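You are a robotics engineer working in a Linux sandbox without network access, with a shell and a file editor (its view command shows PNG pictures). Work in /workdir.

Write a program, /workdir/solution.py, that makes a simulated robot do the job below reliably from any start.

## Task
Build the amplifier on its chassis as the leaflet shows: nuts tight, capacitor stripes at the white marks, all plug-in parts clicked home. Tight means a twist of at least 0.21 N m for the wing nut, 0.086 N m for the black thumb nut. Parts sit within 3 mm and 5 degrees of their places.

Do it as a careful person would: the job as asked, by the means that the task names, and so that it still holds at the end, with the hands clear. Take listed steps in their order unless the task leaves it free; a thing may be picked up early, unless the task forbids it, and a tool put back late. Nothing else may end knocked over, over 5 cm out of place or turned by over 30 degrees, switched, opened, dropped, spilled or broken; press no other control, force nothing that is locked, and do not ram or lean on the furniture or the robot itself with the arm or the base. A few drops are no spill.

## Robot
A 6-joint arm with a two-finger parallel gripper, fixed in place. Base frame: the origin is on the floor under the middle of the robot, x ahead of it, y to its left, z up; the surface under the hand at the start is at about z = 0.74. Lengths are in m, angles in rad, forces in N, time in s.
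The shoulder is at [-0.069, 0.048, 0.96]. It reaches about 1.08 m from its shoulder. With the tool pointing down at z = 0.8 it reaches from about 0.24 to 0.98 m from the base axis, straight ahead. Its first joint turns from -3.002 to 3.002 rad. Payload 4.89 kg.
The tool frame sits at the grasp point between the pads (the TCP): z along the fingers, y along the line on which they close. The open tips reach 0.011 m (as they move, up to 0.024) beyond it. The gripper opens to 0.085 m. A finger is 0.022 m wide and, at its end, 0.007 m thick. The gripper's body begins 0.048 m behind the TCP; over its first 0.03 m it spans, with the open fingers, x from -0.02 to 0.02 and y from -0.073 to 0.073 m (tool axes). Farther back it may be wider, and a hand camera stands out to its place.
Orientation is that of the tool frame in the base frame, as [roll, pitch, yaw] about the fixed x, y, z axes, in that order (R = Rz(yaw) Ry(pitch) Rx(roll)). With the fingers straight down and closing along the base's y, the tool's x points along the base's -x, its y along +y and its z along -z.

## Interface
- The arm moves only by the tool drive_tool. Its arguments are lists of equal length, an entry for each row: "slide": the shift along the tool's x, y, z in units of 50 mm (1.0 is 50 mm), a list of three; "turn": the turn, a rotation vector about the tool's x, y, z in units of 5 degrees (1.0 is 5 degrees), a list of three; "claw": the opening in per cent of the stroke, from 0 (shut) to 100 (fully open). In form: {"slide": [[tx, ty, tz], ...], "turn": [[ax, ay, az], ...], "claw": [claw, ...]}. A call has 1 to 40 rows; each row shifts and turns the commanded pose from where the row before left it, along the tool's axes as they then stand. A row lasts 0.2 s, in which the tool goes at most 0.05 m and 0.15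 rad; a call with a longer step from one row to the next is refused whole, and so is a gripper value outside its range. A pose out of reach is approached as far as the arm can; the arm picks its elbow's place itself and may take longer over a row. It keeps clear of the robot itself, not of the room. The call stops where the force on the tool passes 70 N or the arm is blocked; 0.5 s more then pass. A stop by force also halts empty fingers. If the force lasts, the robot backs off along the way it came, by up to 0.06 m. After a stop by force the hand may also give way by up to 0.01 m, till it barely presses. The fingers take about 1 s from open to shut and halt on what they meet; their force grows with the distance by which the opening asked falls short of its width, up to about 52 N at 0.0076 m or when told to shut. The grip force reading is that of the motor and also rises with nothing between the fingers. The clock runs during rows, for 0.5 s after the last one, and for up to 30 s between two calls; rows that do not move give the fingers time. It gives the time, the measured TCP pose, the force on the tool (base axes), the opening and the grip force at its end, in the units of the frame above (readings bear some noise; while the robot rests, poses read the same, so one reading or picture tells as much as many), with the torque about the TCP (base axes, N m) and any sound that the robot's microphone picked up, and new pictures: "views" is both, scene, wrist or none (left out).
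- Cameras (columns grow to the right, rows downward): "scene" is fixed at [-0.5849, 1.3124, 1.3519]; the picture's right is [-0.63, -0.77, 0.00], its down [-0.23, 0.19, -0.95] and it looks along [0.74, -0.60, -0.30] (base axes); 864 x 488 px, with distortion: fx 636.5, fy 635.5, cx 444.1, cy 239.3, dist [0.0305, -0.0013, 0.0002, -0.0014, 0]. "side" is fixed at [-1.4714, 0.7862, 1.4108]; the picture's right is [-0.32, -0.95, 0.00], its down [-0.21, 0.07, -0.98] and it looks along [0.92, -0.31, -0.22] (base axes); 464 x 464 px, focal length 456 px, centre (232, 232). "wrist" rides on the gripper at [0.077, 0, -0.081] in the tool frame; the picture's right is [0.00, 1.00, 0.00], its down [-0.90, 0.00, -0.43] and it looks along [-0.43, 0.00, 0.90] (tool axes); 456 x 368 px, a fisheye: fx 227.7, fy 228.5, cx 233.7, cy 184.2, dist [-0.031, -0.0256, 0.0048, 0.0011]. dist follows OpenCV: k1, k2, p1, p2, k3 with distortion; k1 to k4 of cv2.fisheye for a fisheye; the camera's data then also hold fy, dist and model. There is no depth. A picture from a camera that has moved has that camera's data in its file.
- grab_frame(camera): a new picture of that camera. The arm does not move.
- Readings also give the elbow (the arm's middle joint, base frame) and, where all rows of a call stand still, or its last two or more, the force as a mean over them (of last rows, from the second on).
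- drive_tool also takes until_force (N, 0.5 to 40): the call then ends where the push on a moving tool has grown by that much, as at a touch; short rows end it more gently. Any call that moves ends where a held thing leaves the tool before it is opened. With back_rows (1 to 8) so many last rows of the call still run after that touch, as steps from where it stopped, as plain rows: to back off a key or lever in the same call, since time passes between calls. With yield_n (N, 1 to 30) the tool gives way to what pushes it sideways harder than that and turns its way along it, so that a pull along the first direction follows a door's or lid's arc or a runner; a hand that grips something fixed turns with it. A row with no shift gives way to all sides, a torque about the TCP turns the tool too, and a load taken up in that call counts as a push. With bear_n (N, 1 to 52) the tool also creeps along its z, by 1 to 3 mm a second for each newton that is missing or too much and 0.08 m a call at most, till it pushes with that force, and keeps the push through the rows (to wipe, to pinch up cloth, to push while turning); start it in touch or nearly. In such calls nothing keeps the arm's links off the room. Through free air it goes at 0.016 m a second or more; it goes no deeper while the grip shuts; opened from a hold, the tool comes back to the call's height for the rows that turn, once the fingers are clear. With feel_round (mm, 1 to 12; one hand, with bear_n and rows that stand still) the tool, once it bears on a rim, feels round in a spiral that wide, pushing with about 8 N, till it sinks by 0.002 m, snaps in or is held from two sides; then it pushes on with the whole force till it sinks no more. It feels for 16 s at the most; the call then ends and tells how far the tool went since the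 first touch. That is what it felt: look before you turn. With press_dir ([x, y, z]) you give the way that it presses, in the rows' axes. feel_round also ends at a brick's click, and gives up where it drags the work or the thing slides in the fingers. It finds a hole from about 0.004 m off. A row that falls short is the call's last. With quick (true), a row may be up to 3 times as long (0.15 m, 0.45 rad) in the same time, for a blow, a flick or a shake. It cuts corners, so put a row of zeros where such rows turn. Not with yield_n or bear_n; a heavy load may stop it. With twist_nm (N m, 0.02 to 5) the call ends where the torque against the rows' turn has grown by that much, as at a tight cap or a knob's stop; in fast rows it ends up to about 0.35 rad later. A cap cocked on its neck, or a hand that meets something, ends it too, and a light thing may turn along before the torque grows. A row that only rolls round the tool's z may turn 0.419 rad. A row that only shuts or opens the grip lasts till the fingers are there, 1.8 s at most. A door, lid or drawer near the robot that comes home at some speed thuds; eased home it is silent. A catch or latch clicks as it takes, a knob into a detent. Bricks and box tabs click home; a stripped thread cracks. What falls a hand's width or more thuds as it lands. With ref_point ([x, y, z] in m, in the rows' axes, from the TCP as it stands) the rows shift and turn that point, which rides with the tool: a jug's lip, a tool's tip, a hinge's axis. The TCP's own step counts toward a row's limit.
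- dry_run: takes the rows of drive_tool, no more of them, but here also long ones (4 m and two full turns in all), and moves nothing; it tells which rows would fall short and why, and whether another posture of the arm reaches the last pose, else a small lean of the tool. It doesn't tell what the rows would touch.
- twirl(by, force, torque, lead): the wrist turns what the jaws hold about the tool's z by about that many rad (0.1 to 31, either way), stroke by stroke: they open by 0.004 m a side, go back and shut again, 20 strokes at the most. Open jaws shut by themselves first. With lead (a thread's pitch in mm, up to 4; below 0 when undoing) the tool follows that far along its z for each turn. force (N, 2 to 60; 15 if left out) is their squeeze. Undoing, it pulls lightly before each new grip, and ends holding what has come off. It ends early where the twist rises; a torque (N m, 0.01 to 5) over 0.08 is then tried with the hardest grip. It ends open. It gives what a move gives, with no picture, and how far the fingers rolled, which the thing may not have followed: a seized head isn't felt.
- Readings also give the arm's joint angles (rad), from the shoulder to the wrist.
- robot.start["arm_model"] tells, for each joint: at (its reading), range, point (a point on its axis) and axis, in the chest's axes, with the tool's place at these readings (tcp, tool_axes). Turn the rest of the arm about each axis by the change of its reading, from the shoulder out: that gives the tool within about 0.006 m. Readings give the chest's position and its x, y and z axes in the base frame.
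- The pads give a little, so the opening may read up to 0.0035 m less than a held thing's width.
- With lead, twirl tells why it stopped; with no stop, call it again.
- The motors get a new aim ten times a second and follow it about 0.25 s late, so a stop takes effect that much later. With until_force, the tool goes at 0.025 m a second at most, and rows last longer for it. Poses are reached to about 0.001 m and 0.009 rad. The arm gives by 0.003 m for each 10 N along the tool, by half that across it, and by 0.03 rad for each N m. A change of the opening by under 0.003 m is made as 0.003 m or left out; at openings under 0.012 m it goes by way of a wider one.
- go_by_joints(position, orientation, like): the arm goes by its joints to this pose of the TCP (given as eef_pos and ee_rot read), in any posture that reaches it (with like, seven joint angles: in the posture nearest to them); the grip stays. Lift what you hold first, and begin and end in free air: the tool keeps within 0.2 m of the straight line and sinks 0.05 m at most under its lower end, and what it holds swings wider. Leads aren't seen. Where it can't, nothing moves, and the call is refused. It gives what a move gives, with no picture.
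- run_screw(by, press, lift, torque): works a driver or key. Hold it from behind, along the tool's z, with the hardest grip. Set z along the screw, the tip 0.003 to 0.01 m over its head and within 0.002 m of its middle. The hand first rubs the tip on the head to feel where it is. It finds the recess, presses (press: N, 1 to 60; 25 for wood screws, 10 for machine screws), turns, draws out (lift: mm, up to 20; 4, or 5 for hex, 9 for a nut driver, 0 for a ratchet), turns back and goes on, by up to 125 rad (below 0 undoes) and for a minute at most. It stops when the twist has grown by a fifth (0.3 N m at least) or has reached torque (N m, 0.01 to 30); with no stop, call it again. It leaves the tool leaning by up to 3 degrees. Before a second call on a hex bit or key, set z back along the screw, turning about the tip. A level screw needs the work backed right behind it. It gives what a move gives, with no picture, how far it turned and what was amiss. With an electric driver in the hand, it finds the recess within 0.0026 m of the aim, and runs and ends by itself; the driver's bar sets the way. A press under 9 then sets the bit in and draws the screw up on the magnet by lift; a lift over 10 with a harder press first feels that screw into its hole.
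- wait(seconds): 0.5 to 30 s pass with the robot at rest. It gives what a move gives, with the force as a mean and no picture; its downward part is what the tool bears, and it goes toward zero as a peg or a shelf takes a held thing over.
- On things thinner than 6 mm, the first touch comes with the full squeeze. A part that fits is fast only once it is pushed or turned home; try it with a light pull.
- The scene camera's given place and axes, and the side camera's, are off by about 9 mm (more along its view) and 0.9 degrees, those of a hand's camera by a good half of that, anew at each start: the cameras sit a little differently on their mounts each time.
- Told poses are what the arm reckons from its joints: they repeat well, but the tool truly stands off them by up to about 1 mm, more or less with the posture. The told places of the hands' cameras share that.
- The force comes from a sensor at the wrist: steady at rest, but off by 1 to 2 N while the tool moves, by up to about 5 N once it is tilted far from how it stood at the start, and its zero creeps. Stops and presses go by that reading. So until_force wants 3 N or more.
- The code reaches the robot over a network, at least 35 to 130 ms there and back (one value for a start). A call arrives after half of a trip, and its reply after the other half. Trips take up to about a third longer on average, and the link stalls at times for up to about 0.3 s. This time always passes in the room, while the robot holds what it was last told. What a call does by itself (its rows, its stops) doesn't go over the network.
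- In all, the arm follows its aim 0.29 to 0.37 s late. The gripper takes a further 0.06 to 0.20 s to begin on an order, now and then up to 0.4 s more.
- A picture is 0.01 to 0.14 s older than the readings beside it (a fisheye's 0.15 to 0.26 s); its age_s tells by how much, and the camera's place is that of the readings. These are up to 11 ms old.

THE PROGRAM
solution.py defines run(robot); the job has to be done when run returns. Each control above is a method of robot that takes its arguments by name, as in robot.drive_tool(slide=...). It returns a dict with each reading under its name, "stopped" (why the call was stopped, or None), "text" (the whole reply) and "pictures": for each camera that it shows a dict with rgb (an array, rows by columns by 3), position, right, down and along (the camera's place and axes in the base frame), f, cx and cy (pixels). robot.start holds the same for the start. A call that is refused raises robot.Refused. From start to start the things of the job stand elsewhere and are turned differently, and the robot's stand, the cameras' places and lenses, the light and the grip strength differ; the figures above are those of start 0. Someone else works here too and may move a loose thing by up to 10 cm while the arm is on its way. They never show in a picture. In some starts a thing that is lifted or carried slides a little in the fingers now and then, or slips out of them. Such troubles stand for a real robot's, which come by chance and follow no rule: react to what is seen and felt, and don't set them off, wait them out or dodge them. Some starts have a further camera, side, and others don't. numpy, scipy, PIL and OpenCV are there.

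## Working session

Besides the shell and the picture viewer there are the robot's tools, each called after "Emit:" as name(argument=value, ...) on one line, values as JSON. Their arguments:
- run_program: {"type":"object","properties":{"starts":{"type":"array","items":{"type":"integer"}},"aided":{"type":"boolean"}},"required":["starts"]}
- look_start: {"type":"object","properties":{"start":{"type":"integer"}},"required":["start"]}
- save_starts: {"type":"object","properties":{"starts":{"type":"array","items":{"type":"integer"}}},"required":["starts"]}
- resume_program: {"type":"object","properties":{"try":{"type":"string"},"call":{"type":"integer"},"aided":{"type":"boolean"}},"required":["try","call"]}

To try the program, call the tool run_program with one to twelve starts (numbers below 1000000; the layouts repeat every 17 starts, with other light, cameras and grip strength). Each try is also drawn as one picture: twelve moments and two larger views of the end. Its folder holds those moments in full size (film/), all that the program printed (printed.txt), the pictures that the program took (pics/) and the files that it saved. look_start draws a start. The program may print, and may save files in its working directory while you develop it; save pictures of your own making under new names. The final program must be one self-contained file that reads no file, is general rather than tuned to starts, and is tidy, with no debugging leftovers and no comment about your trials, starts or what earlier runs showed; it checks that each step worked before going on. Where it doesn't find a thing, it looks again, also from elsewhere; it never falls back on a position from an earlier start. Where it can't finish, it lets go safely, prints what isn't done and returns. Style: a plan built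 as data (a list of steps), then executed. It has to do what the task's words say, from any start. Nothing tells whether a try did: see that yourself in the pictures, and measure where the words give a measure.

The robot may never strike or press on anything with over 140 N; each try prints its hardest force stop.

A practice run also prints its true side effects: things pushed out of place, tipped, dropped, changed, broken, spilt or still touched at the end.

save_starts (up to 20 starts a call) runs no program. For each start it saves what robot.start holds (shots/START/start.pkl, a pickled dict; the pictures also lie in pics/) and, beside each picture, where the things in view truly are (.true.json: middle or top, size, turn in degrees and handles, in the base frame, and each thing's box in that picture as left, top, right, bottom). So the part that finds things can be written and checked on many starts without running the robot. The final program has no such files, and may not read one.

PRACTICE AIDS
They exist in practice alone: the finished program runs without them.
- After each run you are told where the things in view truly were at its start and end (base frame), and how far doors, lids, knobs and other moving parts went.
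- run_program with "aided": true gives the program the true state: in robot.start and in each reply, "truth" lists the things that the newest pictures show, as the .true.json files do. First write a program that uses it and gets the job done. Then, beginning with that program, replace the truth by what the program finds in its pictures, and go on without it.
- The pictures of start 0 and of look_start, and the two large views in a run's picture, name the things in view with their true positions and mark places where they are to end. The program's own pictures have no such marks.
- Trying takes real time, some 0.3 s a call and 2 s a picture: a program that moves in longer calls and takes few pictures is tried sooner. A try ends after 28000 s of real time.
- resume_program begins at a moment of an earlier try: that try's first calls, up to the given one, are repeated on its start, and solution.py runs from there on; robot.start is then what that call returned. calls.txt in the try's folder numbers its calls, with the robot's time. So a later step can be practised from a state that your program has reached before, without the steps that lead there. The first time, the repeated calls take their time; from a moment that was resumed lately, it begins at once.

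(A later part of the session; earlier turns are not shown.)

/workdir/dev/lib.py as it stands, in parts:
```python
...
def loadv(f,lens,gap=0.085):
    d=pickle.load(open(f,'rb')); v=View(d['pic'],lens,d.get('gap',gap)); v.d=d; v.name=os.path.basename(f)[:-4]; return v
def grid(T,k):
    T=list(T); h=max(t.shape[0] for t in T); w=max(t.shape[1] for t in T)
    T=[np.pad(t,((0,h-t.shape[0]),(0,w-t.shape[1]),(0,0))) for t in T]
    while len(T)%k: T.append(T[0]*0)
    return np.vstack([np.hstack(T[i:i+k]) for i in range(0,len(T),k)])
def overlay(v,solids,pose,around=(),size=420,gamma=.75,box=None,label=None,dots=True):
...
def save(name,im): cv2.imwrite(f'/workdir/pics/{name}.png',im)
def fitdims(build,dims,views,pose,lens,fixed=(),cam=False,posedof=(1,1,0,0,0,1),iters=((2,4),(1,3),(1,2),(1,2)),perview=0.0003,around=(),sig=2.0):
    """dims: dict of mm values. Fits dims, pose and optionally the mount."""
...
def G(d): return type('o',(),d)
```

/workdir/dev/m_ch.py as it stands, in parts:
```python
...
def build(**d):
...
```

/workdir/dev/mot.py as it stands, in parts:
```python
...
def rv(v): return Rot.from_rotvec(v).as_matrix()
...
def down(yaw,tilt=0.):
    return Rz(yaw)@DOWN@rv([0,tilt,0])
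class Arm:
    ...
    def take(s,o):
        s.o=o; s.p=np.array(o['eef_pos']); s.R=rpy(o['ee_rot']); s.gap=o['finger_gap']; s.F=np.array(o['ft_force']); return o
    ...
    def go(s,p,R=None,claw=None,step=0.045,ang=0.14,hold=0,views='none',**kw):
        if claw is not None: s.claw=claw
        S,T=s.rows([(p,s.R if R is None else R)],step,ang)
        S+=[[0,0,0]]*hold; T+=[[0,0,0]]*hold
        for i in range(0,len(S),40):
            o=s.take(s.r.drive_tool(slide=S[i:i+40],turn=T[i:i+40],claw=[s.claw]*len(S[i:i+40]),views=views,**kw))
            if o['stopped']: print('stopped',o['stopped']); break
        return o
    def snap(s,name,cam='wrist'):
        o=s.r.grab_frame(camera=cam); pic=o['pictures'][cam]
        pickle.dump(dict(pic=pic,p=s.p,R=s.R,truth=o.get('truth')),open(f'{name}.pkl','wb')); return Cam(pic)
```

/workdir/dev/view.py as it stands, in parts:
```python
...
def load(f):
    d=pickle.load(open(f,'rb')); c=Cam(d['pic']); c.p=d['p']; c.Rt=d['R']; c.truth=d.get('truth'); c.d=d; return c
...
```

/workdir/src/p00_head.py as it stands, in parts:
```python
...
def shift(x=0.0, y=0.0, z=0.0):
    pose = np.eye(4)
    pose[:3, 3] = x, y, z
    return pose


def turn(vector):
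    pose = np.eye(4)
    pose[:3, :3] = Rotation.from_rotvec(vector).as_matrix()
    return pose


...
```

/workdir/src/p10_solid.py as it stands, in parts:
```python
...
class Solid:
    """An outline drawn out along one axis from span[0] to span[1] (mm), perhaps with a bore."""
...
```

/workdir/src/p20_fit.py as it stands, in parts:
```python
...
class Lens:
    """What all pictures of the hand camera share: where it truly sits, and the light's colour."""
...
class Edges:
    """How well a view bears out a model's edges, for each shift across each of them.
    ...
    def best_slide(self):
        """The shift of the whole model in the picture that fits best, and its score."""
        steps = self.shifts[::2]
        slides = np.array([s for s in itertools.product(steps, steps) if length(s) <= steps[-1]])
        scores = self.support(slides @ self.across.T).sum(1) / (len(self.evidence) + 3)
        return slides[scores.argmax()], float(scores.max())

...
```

View /workdir/pics/a.png

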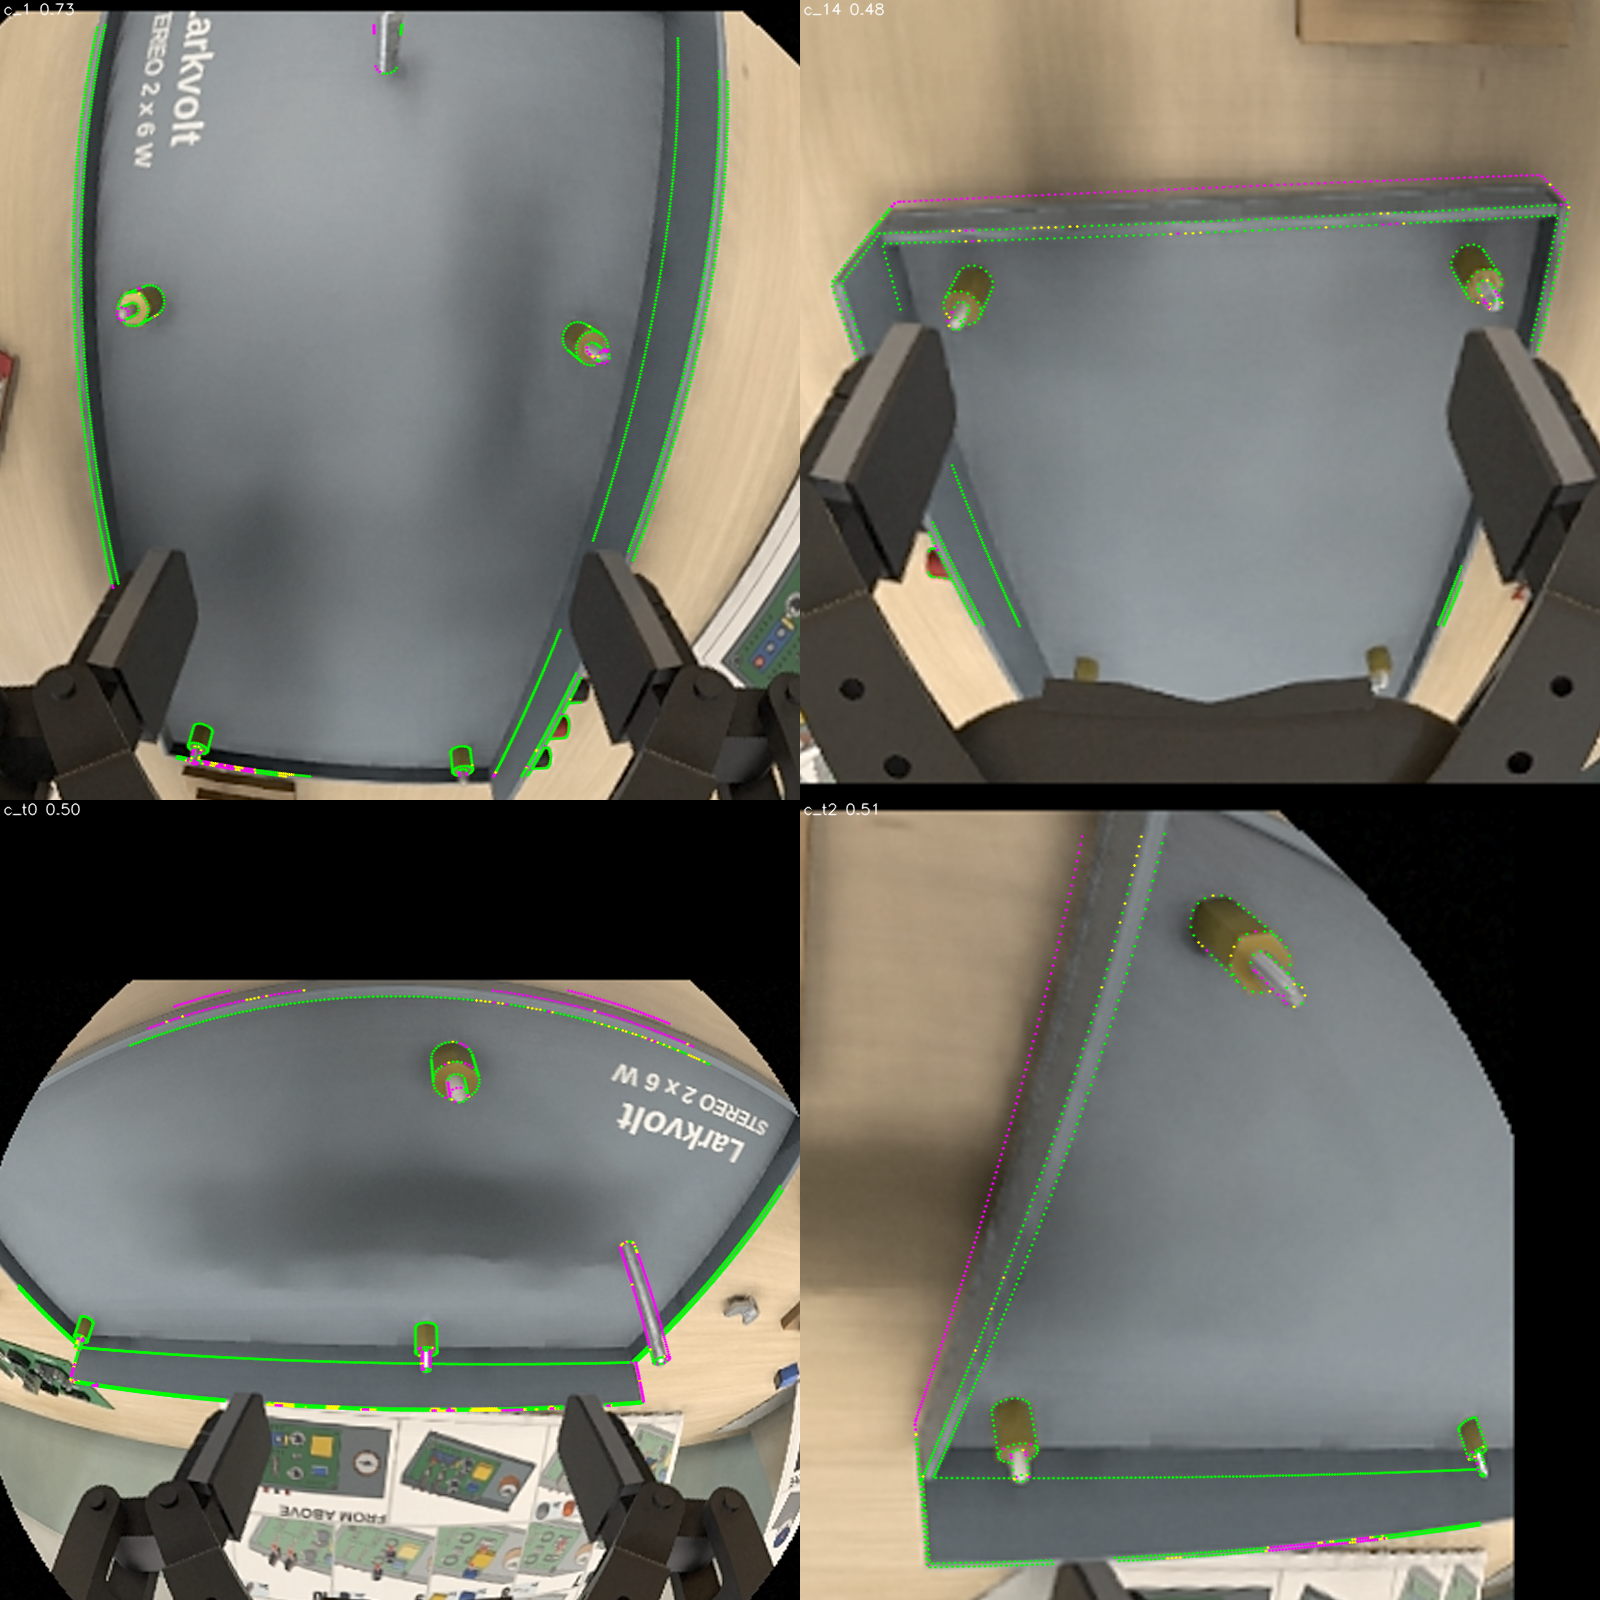

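```bash
cd /workdir/dev; cat > m_parts.py <<'EOF'
from lib import *
import glob
r='/workdir/runs/004_start0/'
lens=Lens(); lens.error=pickle.load(open('board0.pkl','rb'))[2]
def views(k): return [loadv(f,lens) for f in sorted(glob.glob(r+k+'_*.pkl'))]
I=[]
def do(k,build,dims,xy,base,fixed=(),posedof=(1,1,0,0,0,1),yaws=np.arange(0,360,10),show=(1,)):
    V=views(k); S=build(**dims); best=[]
    for y in yaws:
        P=shift(*xy,.7403)@turn(y*DEG*Z)@base
        best.append((sum(Edges(v,S,P,scale=2,reach=3,spacing=2).best_slide()[1] for v in V[:3]),y))
    best.sort(reverse=True); print('==',k,np.round(best[:4],2).tolist())
    P=shift(*xy,.7403)@turn(best[0][1]*DEG*Z)@base
    _,P,_=fitdims(build,dims,V,P,lens,fixed=list(dims),iters=((2,4),),posedof=posedof,perview=0)
    dims,P,off=fitdims(build,dims,V,P,lens,fixed=fixed,iters=((1.5,3),(1,3),(1,2),(1,2)),posedof=posedof,perview=.0001,sig=1)
    for i in show: I.append(overlay(V[i],build(**dims),shift(*off[i])@P))
E=np.eye(4)
def pad(**d): g=G(d); return [Solid('black',g.D,(g.z-4,g.z),bore=g.b)]
do('pad',pad,dict(D=56,z=24,b=6),(.188,.711),E,yaws=[0],posedof=(1,1,0,0,0,0))
def disc(**d): g=G(d); return [Solid('steel',g.D,(g.z-4,g.z),bore=g.b)]
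do('disc',disc,dict(D=48,z=24,b=6),(.249,.772),E,yaws=[0],posedof=(1,1,0,0,0,0))
def ring(**d): g=G(d); return [Solid('orange',g.D,(g.z0,g.z1),bore=10),Solid('black',g.c,(0,g.z),bore=g.b)]
do('ring',ring,dict(D=58,z0=3,z1=27,c=25,z=30,b=7),(.245,.638),E,yaws=[0],posedof=(1,1,0,0,0,0))
def knob(**d): g=G(d); return [Solid('orange',g.D,(0,g.z1)),Solid('orange',g.d,(g.z1,g.z))]
do('oknob',knob,dict(D=16,z1=13,d=15,z=16),(.656,.368),E,yaws=[0],posedof=(1,1,0,0,0,0))
def knob(**d): g=G(d); return [Solid('grey',g.D,(0,g.z1)),Solid('grey',g.d,(g.z1,g.z))]
do('knob',knob,dict(D=16,z1=13,d=15,z=16),(.508,.158),E,yaws=[0],posedof=(1,1,0,0,0,0))
def cover(**d): g=G(d); return [Solid('yellow',(g.L,g.W),(0,g.z))]
do('cover',cover,dict(L=45,W=45,z=19),(.662,.101),E,yaws=np.arange(0,90,8))
def nut(**d): g=G(d); return [Solid('black',g.d,(0,g.z1),bore=4),Solid('black',g.D,(g.z1,g.z),bore=4)]
do('nut1',nut,dict(d=9,z1=8,D=16,z=20),(.174,.502),shift(0,0,.008)@turn(-90*DEG*Y)@shift(0,0,-.01),show=(1,2))
do('nut2',nut,dict(d=9,z1=8,D=16,z=20),(.165,.828),shift(0,0,.008)@turn(-90*DEG*Y)@shift(0,0,-.01))
def relay(**d): g=G(d); return [Solid('black',(g.L,g.W),(0,g.z1)),Solid('blue',(g.L,g.W),(g.z1,g.z))]
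do('relay',relay,dict(L=29,W=13,z1=3.5,z=27),(.267,.927),shift(0,0,.0065)@turn(90*DEG*X)@shift(0,0,-.0135),fixed=('W',))
def cap(**d): g=G(d); return [Solid('navy',g.D,(0,g.z)),Solid('white',(2,g.w),(g.s0,g.s1),(g.sx,0)),Solid('steel',g.t,(g.z-1,g.z+.1))]
do('cap2',cap,dict(D=25,z=40,w=7,s0=1.5,s1=40,sx=11.6,t=20),(.765,.268),shift(0,0,.0125)@turn(-90*DEG*Y)@shift(0,0,-.02),show=(0,1,2,3))
def wing(**d):
    g=G(d); w=np.array([(5,g.a),(g.bx,g.bz),(g.cx,g.cz),(g.dx,g.dz),(5,g.e)])
    return [Solid('steel',g.D,(0,g.z),bore=4),Solid('steel',w[::-1,::-1],(-g.t,g.t),axis=1),Solid('steel',(w*[-1,1])[:,::-1],(-g.t,g.t),axis=1)]
do('wing',wing,dict(D=12,z=9,a=2,bx=15,bz=8,cx=16,cz=16,dx=10,dz=15,e=8,t=1),(.322,.713),shift(0,0,.006)@turn(90*DEG*X)@shift(0,0,-.008),show=(0,3))
def card(**d):
    g=G(d); return [Solid('yellow',(g.t,g.tw),(0,g.z1)),Solid('red',(g.t,g.W),(g.z1,g.z)),Solid('steel',(g.k,g.kw),(g.k0,g.k1),(g.t/2+g.k/2,0))]
do('card1',card,dict(t=1.8,tw=40,z1=8,W=50,z=44,k=13,kw=42,k0=14,k1=42),(.336,.428),shift(0,0,.001)@turn(-90*DEG*Y)@shift(0,0,-.022),fixed=('t',),show=(0,2))
def ctrl(**d):
    g=G(d); S=[Solid('blue',(g.L,g.W),(g.z-2,g.z)),Solid('yellow',(g.yw,g.yl),(g.z,g.yh),(g.yx,g.yy))]
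    for x in (g.x1,g.x2,g.x3): S+=[Solid('grey',(g.pw,g.pw),(g.z,g.ph),(x,g.py)),Solid('steel',g.sd,(g.ph,g.sh),(x,g.py))]
    return S
do('ctrl',ctrl,dict(L=80,W=30,z=11,yw=6,yl=20,yh=21,yx=-35,yy=0,x1=-20,x2=5,x3=30,pw=13,ph=18,py=0,sd=6,sh=31),(.298,.273),E,show=(0,1,3))
save('a',grid(I,5))
EOF
python3 m_parts.py | cut -c1-330 | sed 's/mount.*//'
```

```text
== pad [[2.28, 0.0]]
rms 0.382 score 0.73 pose [ 0.1881  0.7108  0.7403  0.     -0.     -0.    ] 

rms 0.175 score 0.73 pose [ 0.1881  0.7108  0.7403 -0.     -0.     -0.    ] 
D=55.83, z=23.77, b=6.30
== disc [[1.9, 0.0]]
rms 0.48 score 0.59 pose [ 0.2492  0.7716  0.7403  0.     -0.     -0.    ] 

rms 0.271 score 0.56 pose [ 0.2493  0.7716  0.7403  0.      0.     -0.    ] 
D=47.72, z=23.98, b=6.17
== ring [[0.36, 0.0]]
rms 1.128 score 0.07 pose [ 0.2452  0.6375  0.7403  0.     -0.     -0.    ] 

rms 0.335 score 0.28 pose [ 0.245   0.6378  0.7403 -0.      0.     -0.    ] 
D=56.14, z0=8.46(±0.6), z1=26.88(±0.2), c=22.79, z=30.90(±0.2), b=8.61(±0.2)
== oknob [[2.3, 0.0]]
rms 0.62 score 0.49 pose [ 0.6552  0.3672  0.7403  0.      0.     -0.    ] 

rms 0.197 score 0.74 pose [ 0.6551  0.3673  0.7403  0.      0.     -0.    ] 
D=15.63, z1=10.74(±0.2), d=14.55, z=14.79(±0.2)
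== knob [[1.69, 0.0]]
rms 0.722 score 0.2 pose [ 0.5067  0.1578  0.7403  0.      0.     -0.    ] 

rms 0.196 score 0.5 pose [ 0.5066  0.1578  0.7403  0.      0.     -0.    ] 
D=15.55, z1=10.20(±0.2), d=14.50, z=14.73(±0.2)
== cover [[1.93, 24.0], [1.13, 32.0], [-0.01, 16.0], [-0.34, 40.0]]
rms 0.512 score 0.45 pose [ 0.661   0.1002  0.7403 -0.      0.      0.4707] 

rms 0.217 score 0.75 pose [ 0.661   0.1001  0.7403 -0.      0.      0.4688] 
L=44.90, W=44.84, z=18.37
== nut1 [[1.0, 10.0], [0.82, 0.0], [0.31, 200.0], [0.31, 20.0]]
rms 0.625 score 0.32 pose [ 0.1835  0.5029  0.7483  0.0985 -1.5686  0.0985] 

rms 0.28 score 0.44 pose [ 0.1834  0.5029  0.7483  0.0849 -1.5691  0.0849] 
d=9.17, z1=8.27, D=15.38, z=19.52
== nut2 [[1.53, 60.0], [0.93, 50.0], [0.53, 250.0], [0.5, 240.0]]
rms 0.55 score 0.5 pose [ 0.1702  0.8364  0.7483  0.7989 -1.419   0.7989] 

rms 0.306 score 0.47 pose [ 0.1704  0.8361  0.7483  0.7767 -1.4276  0.7767] 
d=9.13, z1=8.29, D=15.24, z=19.68
== relay [[2.06, 260.0], [1.92, 80.0], [1.7, 270.0], [1.69, 90.0]]
rms 0.394 score 0.67 pose [ 0.281   0.9249  0.7468  1.1486 -1.2991 -1.2991] 

rms 0.19 score 0.85 pose [ 0.2811  0.9249  0.7468  1.1549 -1.2901 -1.2901] 
L=28.25(±0.2), z1=4.01, z=26.67
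== cap2 [[-0.73, 330.0], [-0.8, 150.0], [-1.15, 340.0], [-1.44, 320.0]]
rms 0.986 score -0.39 pose [ 0.7819  0.2572  0.7528 -0.3914 -1.5351 -0.3914] 

rms 0.265 score 0.06 pose [ 0.7814  0.2571  0.7528 -0.3978 -1.5339 -0.3978] 
D=24.18, z=38.97, w=9.13(±1.0), s0=1.63(±1.0), s1=39.72(±0.4), sx=9.88(±1.0), t=22.01(±0.6)
== wing [[0.62, 120.0], [0.35, 110.0], [0.27, 130.0], [-0.02, 100.0]]
rms 0.691 score -0.06 pose [0.3145 0.7084 0.7463 0.9462 1.5494 1.5494] 

rms 0.253 score 0.27 pose [0.3147 0.7084 0.7463 0.9497 1.5456 1.5456] 
D=12.17(±0.2), z=8.80, a=1.19(±0.2), bx=15.99, bz=6.07, cx=15.83, cz=15.56(±0.2), dx=10.94(±0.2), dz=15.82(±0.2), e=8.70(±0.2), t=1.91(±0.2)
== card1 [[-0.04, 200.0], [-1.31, 210.0], [-1.41, 190.0], [-1.83, 220.0]]
rms 0.775 score -0.3 pose [ 0.3157  0.4212  0.7413 -2.0355 -0.3519 -2.0355] 

rms 0.332 score -0.05 pose [ 0.3152  0.4207  0.7413 -2.035  -0.3528 -2.035 ] 
tw=39.64(±0.2), z1=8.30, W=49.79, z=42.96, k=11.97(±0.2), kw=37.88, k0=15.92, k1=43.01
== ctrl [[0.63, 230.0], [-0.57, 220.0], [-0.96, 240.0], [-1.34, 210.0]]
rms 0.582 score 0.13 pose [ 0.2975  0.2727  0.7403 -0.      0.     -2.3058] 

rms 0.239 score 0.51 pose [ 0.2974  0.2726  0.7403  0.      0.     -2.3068] 
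L=79.76, W=29.80, z=11.01(±0.2), yw=6.72, yl=21.67, yh=20.35(±0.2), yx=-35.02, yy=0.08, x1=-20.06, x2=4.89, x3=29.83, pw=12.59, ph=18.36(±0.2), py=0.10, sd=5.83, sh=29.34(±0.2)
```

View /workdir/pics/a.png

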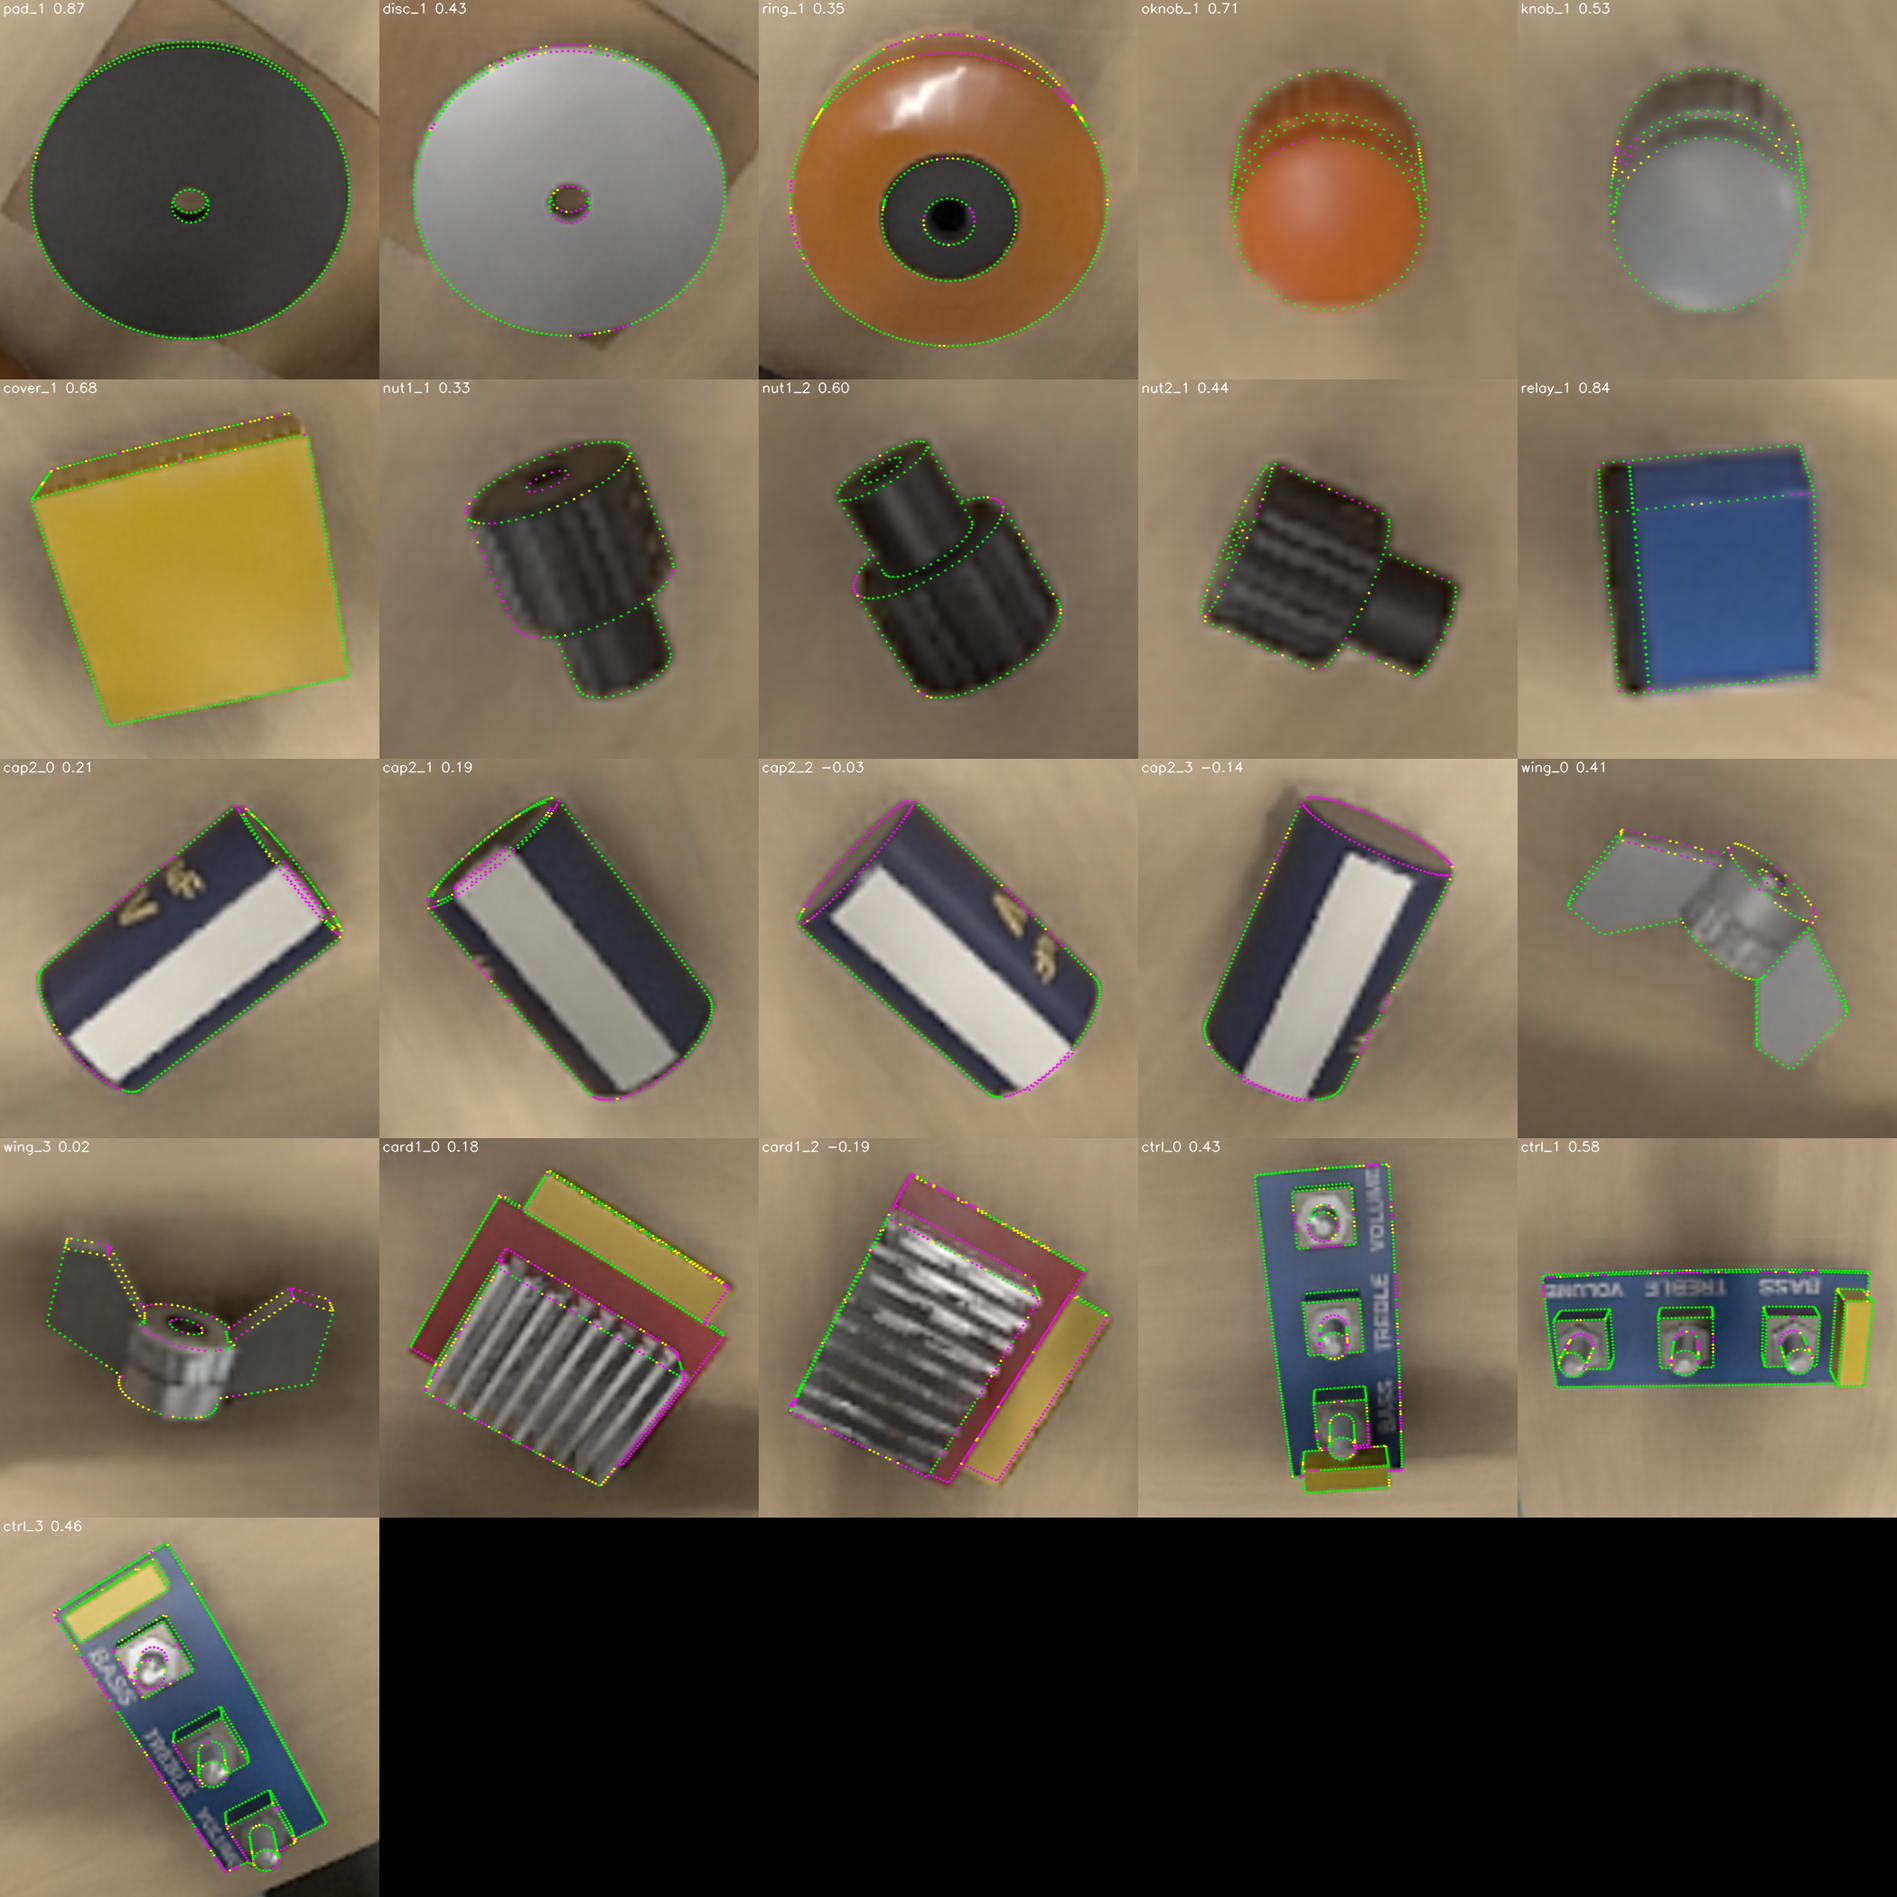

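```bash
cd /workdir
cat > solution.py <<'EOF'
import sys,os; sys.path.insert(0,'/workdir/dev')
from mot import *
import time
np.set_printoptions(precision=2,suppress=True)
def run(robot):
    a=Arm(robot)
    R=down(0.8); p=np.array([.4,.35,.85])
    def err(): return np.r_[(a.p-p)*1000,Rot.from_matrix(a.R@R.T).as_rotvec()*1000]
    a.go(p,R); print('go',err())
    for i in range(3):
        a.take(robot.drive_tool(slide=[[0,0,0]],turn=[[0,0,0]],claw=[100],views='none')); print('zero',err())
    a.take(robot.wait(seconds=1)); print('wait',err(),list(a.o))
    o=robot.grab_frame(camera='wrist'); print(list(o),o['text'])
    for i in range(6):
        a.take(robot.drive_tool(slide=[[0.004,0,0]],turn=[[0,0,0]],claw=[100],views='none')); print('0.2mm',err())
    for i in range(6):
        a.take(robot.drive_tool(slide=[[0,0,0]],turn=[[0,0,0.03]],claw=[100],views='none')); print('2.6mrad',err())
    rng=np.random.default_rng(0)
    for k in range(4):
        p=np.array([.45,.35,.85])+rng.normal(0,.03,3); R=down(.8+rng.normal(0,.3))
        for i in range(4):
            a.go(p,R,hold=1); print('go',i,err())
    for k,(y,t) in enumerate([(-1.0,0),(0.6,0),(2.2,0)]):
        a.go([-.2,.72,1.12],down(y+1.57,t),hold=2); a.snap(f's{k}','scene'); print(a.p)
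    t0=time.time()
    for i in range(5): robot.grab_frame(camera='wrist')
    print('pic',(time.time()-t0)/5); t0=time.time()
    for i in range(5): robot.drive_tool(slide=[[0,0,0]]*10,turn=[[0,0,0]]*10,claw=[100]*10,views='none')
    print('10 rows',(time.time()-t0)/5)
    print(robot.dry_run(slide=[[0,0,1]],turn=[[0,0,0]],claw=[100]))
EOF
```

```text
(no output)
```

Emit:
run_program(starts=[0])

```text
start 0: the program ran to its end; ended at 66 s after 51 calls; force stops 0; side effects: none; picture: runs/006_start0/film.png
truly, at the start (base frame, m): rubber pad middle [0.188, 0.711, 0.762], turned -45.0 degrees; ring transformer middle [0.245, 0.638, 0.755], turned -162.0 degrees; clamp disc middle [0.249, 0.772, 0.762], turned -45.0 degrees; green main board middle [0.842, 0.391, 0.753], turned -62.0 degrees; wing nut middle [0.322, 0.713, 0.746], turned 117.0 degrees; black thumb nut middle [0.174, 0.502, 0.748], turned 6.0 degrees; black thumb nut middle [0.165, 0.828, 0.748], turned 57.0 degrees; yellow fuse cover middle [0.662, 0.101, 0.749], turned 117.0 degrees; blue relay middle [0.267, 0.927, 0.746], turned -96.0 degrees; striped capacitor middle [0.643, 0.248, 0.752], turned 25.0 degrees; striped capacitor middle [0.765, 0.268, 0.752], turned -144.0 degrees; red amplifier card middle [0.336, 0.428, 0.747], turned 20.0 degrees; red amplifier card middle [0.557, 0.215, 0.747], turned -19.0 degrees; blue control board middle [0.298, 0.273, 0.755], turned -132.0 degrees; grey ribbed knob middle [0.838, 0.158, 0.748], turned 65.0 degrees; grey ribbed knob middle [0.508, 0.158, 0.748], turned -86.0 degrees
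truly, at the end (base frame, m): rubber pad middle [0.188, 0.711, 0.762], turned -45.0 degrees; ring transformer middle [0.245, 0.638, 0.755], turned -162.0 degrees; clamp disc middle [0.249, 0.772, 0.762], turned -45.0 degrees; green main board middle [0.842, 0.391, 0.753], turned -62.0 degrees; wing nut middle [0.322, 0.713, 0.746], turned 117.0 degrees; black thumb nut middle [0.174, 0.502, 0.748], turned 6.0 degrees; black thumb nut middle [0.165, 0.828, 0.748], turned 57.0 degrees; yellow fuse cover middle [0.662, 0.101, 0.749], turned 117.0 degrees; blue relay middle [0.267, 0.927, 0.746], turned -96.0 degrees; striped capacitor middle [0.643, 0.248, 0.752], turned 25.0 degrees; striped capacitor middle [0.765, 0.268, 0.752], turned -144.0 degrees; red amplifier card middle [0.336, 0.428, 0.747], turned 20.0 degrees; red amplifier card middle [0.557, 0.215, 0.747], turned -19.0 degrees; blue control board middle [0.298, 0.273, 0.755], turned -132.0 degrees; grey ribbed knob middle [0.838, 0.158, 0.748], turned 65.0 degrees; grey ribbed knob middle [0.508, 0.158, 0.748], turned -86.0 degrees
go [ 1.3  -0.1   0.7   3.89  4.02  2.59]
zero [0.4  0.2  0.5  0.41 0.43 2.59]
zero [0.4  0.2  0.5  0.41 0.43 2.59]
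zero [0.4  0.2  0.5  0.41 0.43 2.59]
wait [0.4  0.2  0.5  0.41 0.43 2.59] ['stopped', 'text', 'clock', 'eef_pos', 'ee_rot', 'ft_force', 'mean force', 'torque', 'finger_gap', 'gripper_force', 'joint angles', 'elbow', 'chest position', 'chest axes', 'pictures']
['stopped', 'text', 'taken', 'pictures'] taken
0.2mm [0.4  0.2  0.5  0.41 0.43 2.59]
0.2mm [0.4  0.2  0.5  0.41 0.43 2.59]
0.2mm [-0.2  -0.5   0.6   0.41  0.43  2.59]
0.2mm [-0.2  -0.5   0.7   0.41  0.43  2.59]
0.2mm [-0.2  -0.5   0.7   0.41  0.43  2.59]
0.2mm [-0.2  -0.5   0.7   0.41  0.43  2.59]
2.6mrad [-0.2  -0.5   0.7   0.41  0.43  2.59]
2.6mrad [-0.2  -0.7  -0.3  -0.41 -0.42 -6.41]
2.6mrad [-0.2  -0.7  -0.3  -0.41 -0.42 -6.41]
2.6mrad [-0.2  -0.7  -0.3  -0.41 -0.42 -6.41]
2.6mrad [ -0.2   -0.7   -0.3    0.42   0.42 -14.41]
2.6mrad [ -0.2   -0.7   -0.3    0.42   0.42 -14.41]
go 0 [-0.37  0.06  0.59  0.4   0.44 -1.88]
go 1 [-0.47  0.36 -0.21 -0.34 -1.85 -1.88]
go 2 [ 0.13 -0.54 -0.41  1.08 -1.78  6.12]
go 3 [ 0.73  0.16  0.79  0.4  -2.53 -2.88]
go 0 [-0.03 -0.05 -0.12 -5.16  0.94 -2.53]
go 1 [-0.53  0.65 -0.32 -0.48  7.7   6.46]
go 2 [ 0.07 -0.25 -0.12  0.97 -4.58 -1.54]
go 3 [ 0.07 -0.25 -0.12  0.97 -4.58 -1.54]
go 0 [-0.39  0.26  0.6   2.37  6.85 -2.82]
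go 1 [ 0.31 -0.14 -0.2  -4.    1.6  -2.8 ]
go 2 [ 0.21 -0.14 -0.3   2.59 -6.    6.19]
go 3 [ 0.01  0.36  0.7  -3.27  0.91 -2.8 ]
go 0 [-0.25 -0.34 -0.22  4.1   0.3  -0.72]
go 1 [ 0.25  0.36 -0.02  5.77  1.4   1.28]
go 2 [-0.65 -0.34 -0.12 -6.32 -0.56  1.28]
go 3 [ 0.15  0.36 -0.12 -6.32 -0.56  1.28]
[-0.2   0.72  1.12]
[-0.2   0.72  1.12]
[-0.2   0.72  1.12]
pic 0.5748476982116699
10 rows 1.0754138946533203
{'stopped': None, 'text': 'every row is in reach', 'every row is in reach': '', 'pictures': {}}
```

```bash
cd /workdir; cat > solution.py <<'EOF'
import sys,os; sys.path.insert(0,'/workdir/dev')
from mot import *
import time
np.set_printoptions(precision=2,suppress=True)
def run(robot):
    a=Arm(robot)
    R=down(0.8); p=np.array([.4,.35,.85])
    C=[p,R]
    def err(): return np.r_[(a.p-C[0])*1000,Rot.from_matrix(a.R@C[1].T).as_rotvec()*1000]
    a.take(robot.go_by_joints(position=p.tolist(),orientation=Rot.from_matrix(R).as_euler('xyz').tolist())); print('joints',err(),a.o['clock'])
    def rows(D,W,hold=1):
        S=[];T=[]
        for d,w in zip(D,W):
            S.append((C[1].T@d/.05).tolist()); T.append((np.degrees(C[1].T@w)/5).tolist()); C[0]=C[0]+d; C[1]=rv(w)@C[1]
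        S+=[[0,0,0]]*hold; T+=[[0,0,0]]*hold
        a.take(robot.drive_tool(slide=S,turn=T,claw=[100]*len(S),views='none'))
    rows([np.zeros(3)],[np.zeros(3)]); print('zero',err())
    rng=np.random.default_rng(0)
    for mag in (.02,.004,.0015):
        for k in range(6):
            d=rng.normal(0,1,3); d*=mag/np.linalg.norm(d); w=rng.normal(0,1,3); w*=mag*5/np.linalg.norm(w)
            rows([d],[w]); print(mag,err())
    for k in range(6):
        d=rng.normal(0,1,3); d*=.02/np.linalg.norm(d); rows([d],[d*0]); print('shift only',err())
    for k in range(14):
        rows([np.array([.0002,0,0])],[np.zeros(3)],0); print('x',err(),(a.p*1000))
    for k in range(10):
        rows([np.array([0,0,.0002])],[np.zeros(3)],0); print('z',err(),(a.p*1000))
    for k in range(10):
        rows([np.zeros(3)],[np.array([.002,0,0])],0); print('rx',err(),a.o['joint angles'])
EOF
cd dev; cat > t.py <<'EOF'
from lib import *
I=[pickle.load(open(f'/workdir/runs/006_start0/s{k}.pkl','rb'))['pic']['rgb'][60:420,330:690,::-1] for k in range(3)]
save('a',cv2.resize((255*(grid(I,3)/255)**.6).astype(np.uint8),None,fx=1.6,fy=1.6,interpolation=cv2.INTER_CUBIC))
EOF
python3 t.py
```

```text
(no output)
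```

Emit:
run_program(starts=[0])

```text
start 0: the program ran to its end; ended at 66 s after 60 calls; force stops 0; side effects: none; picture: runs/007_start0/film.png
truly, at the start (base frame, m): rubber pad middle [0.188, 0.711, 0.762], turned -45.0 degrees; ring transformer middle [0.245, 0.638, 0.755], turned -162.0 degrees; clamp disc middle [0.249, 0.772, 0.762], turned -45.0 degrees; green main board middle [0.842, 0.391, 0.753], turned -62.0 degrees; wing nut middle [0.322, 0.713, 0.746], turned 117.0 degrees; black thumb nut middle [0.174, 0.502, 0.748], turned 6.0 degrees; black thumb nut middle [0.165, 0.828, 0.748], turned 57.0 degrees; yellow fuse cover middle [0.662, 0.101, 0.749], turned 117.0 degrees; blue relay middle [0.267, 0.927, 0.746], turned -96.0 degrees; striped capacitor middle [0.643, 0.248, 0.752], turned 25.0 degrees; striped capacitor middle [0.765, 0.268, 0.752], turned -144.0 degrees; red amplifier card middle [0.336, 0.428, 0.747], turned 20.0 degrees; red amplifier card middle [0.557, 0.215, 0.747], turned -19.0 degrees; blue control board middle [0.298, 0.273, 0.755], turned -132.0 degrees; grey ribbed knob middle [0.838, 0.158, 0.748], turned 65.0 degrees; grey ribbed knob middle [0.508, 0.158, 0.748], turned -86.0 degrees
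truly, at the end (base frame, m): rubber pad middle [0.188, 0.711, 0.762], turned -45.0 degrees; ring transformer middle [0.245, 0.638, 0.755], turned -162.0 degrees; clamp disc middle [0.249, 0.772, 0.762], turned -45.0 degrees; green main board middle [0.842, 0.391, 0.753], turned -62.0 degrees; wing nut middle [0.322, 0.713, 0.746], turned 117.0 degrees; black thumb nut middle [0.174, 0.502, 0.748], turned 6.0 degrees; black thumb nut middle [0.165, 0.828, 0.748], turned 57.0 degrees; white ceramic fuse middle [0.72, 0.173, 0.753], turned -44.0 degrees; white ceramic fuse middle [0.742, 0.196, 0.753], turned -44.0 degrees; yellow fuse cover middle [0.662, 0.101, 0.749], turned 117.0 degrees; blue relay middle [0.267, 0.927, 0.746], turned -96.0 degrees; striped capacitor middle [0.643, 0.248, 0.752], turned 25.0 degrees; striped capacitor middle [0.765, 0.268, 0.752], turned -144.0 degrees; red amplifier card middle [0.336, 0.428, 0.747], turned 20.0 degrees; red amplifier card middle [0.557, 0.215, 0.747], turned -19.0 degrees; blue control board middle [0.298, 0.273, 0.755], turned -132.0 degrees
 -0.23  4.72 -0.85  2.38]
shift only [-0.37  0.07 -0.53  4.72 -0.84  3.38]
shift only [ 0.31 -0.41 -0.29  4.72 -0.85  2.38]
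shift only [0.5  0.2  0.5  1.4  1.39 2.38]
shift only [0.14 0.16 0.16 3.06 0.27 1.38]
x [0.14 0.06 0.16 1.4  1.39 1.38] [409.4 389.6 879.4]
x [-0.06  0.06  0.26  1.4   1.39  1.38] [409.4 389.6 879.5]
x [-0.26  0.06  0.26  1.4   1.39  1.38] [409.4 389.6 879.5]
x [ 0.34 -0.64 -0.14  1.4   1.39  1.38] [410.2 388.9 879.1]
x [0.64 0.16 0.06 1.4  1.39 1.38] [410.7 389.7 879.3]
x [0.44 0.06 0.06 1.4  1.39 1.38] [410.7 389.6 879.3]
x [0.34 0.06 0.06 1.4  1.39 1.38] [410.8 389.6 879.3]
x [0.14 0.06 0.16 1.4  1.39 1.38] [410.8 389.6 879.4]
x [ 0.74 -0.54  0.06  1.4   1.39  1.38] [411.6 389.  879.3]
x [ 0.44 -0.54  0.06  1.4   1.39  1.38] [411.5 389.  879.3]
x [ 0.24 -0.54  0.06  1.4   1.39  1.38] [411.5 389.  879.3]
x [ 0.04 -0.54  0.06  1.4   1.39  1.38] [411.5 389.  879.3]
x [ 1.34 -0.34 -0.04  1.4   1.39  1.38] [413.  389.2 879.2]
x [ 1.14 -0.34 -0.14  1.4   1.39  1.38] [413.  389.2 879.1]
z [ 1.14 -0.34 -0.34  1.4   1.39  1.38] [413.  389.2 879.1]
z [ 1.14 -0.34 -0.54  1.4   1.39  1.38] [413.  389.2 879.1]
z [ 1.14 -0.34 -0.74  1.4   1.39  1.38] [413.  389.2 879.1]
z [ 1.14 -0.34 -0.94  1.4   1.39  1.38] [413.  389.2 879.1]
z [ 1.04 -0.44  0.06  3.06  0.27  2.38] [412.9 389.1 880.3]
z [ 1.04 -0.44 -0.44  1.4   1.39  2.38] [412.9 389.1 880. ]
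z [ 1.04 -0.44 -0.64  1.4   1.39  2.38] [412.9 389.1 880. ]
z [ 1.04 -0.44 -0.84  1.4   1.39  2.38] [412.9 389.1 880. ]
z [ 0.94 -0.44 -0.14  1.4   1.39  2.38] [412.8 389.1 880.9]
z [ 0.94 -0.44 -0.44  1.4   1.39  2.38] [412.8 389.1 880.8]
rx [ 0.94 -0.44 -0.44 -0.6   1.39  2.38] [0.684, 0.25, 0.0, 2.089, 2.48, 1.801, -0.3]
rx [ 0.94 -0.44 -0.44 -2.6   1.39  2.38] [0.684, 0.25, 0.0, 2.089, 2.48, 1.801, -0.3]
rx [ 0.94 -0.44 -0.44 -4.6   1.39  2.38] [0.684, 0.25, 0.0, 2.089, 2.48, 1.801, -0.3]
rx [ 0.94 -0.44 -0.44 -6.6   1.38  2.38] [0.684, 0.25, 0.0, 2.089, 2.48, 1.801, -0.3]
rx [ 0.94 -0.74 -0.34  2.77  2.12  0.9 ] [0.679, 0.246, 0.0, 2.094, 2.489, 1.792, -0.304]
rx [ 0.94 -0.64 -0.44 -2.    1.59  0.75] [0.681, 0.246, 0.0, 2.094, 2.489, 1.794, -0.304]
rx [ 0.94 -0.64 -0.44 -2.35  0.47  0.75] [0.681, 0.246, 0.0, 2.094, 2.489, 1.794, -0.304]
rx [ 0.94 -0.64 -0.44 -4.35  0.47  0.75] [0.681, 0.246, 0.0, 2.094, 2.489, 1.794, -0.304]
rx [ 0.94 -0.74 -0.34  1.1  -4.58  0.74] [0.679, 0.244, 0.0, 2.1, 2.501, 1.792, -0.304]
rx [ 0.84 -0.74 -0.44 -0.9  -4.58  0.73] [0.679, 0.244, 0.0, 2.1, 2.501, 1.792, -0.304]
```

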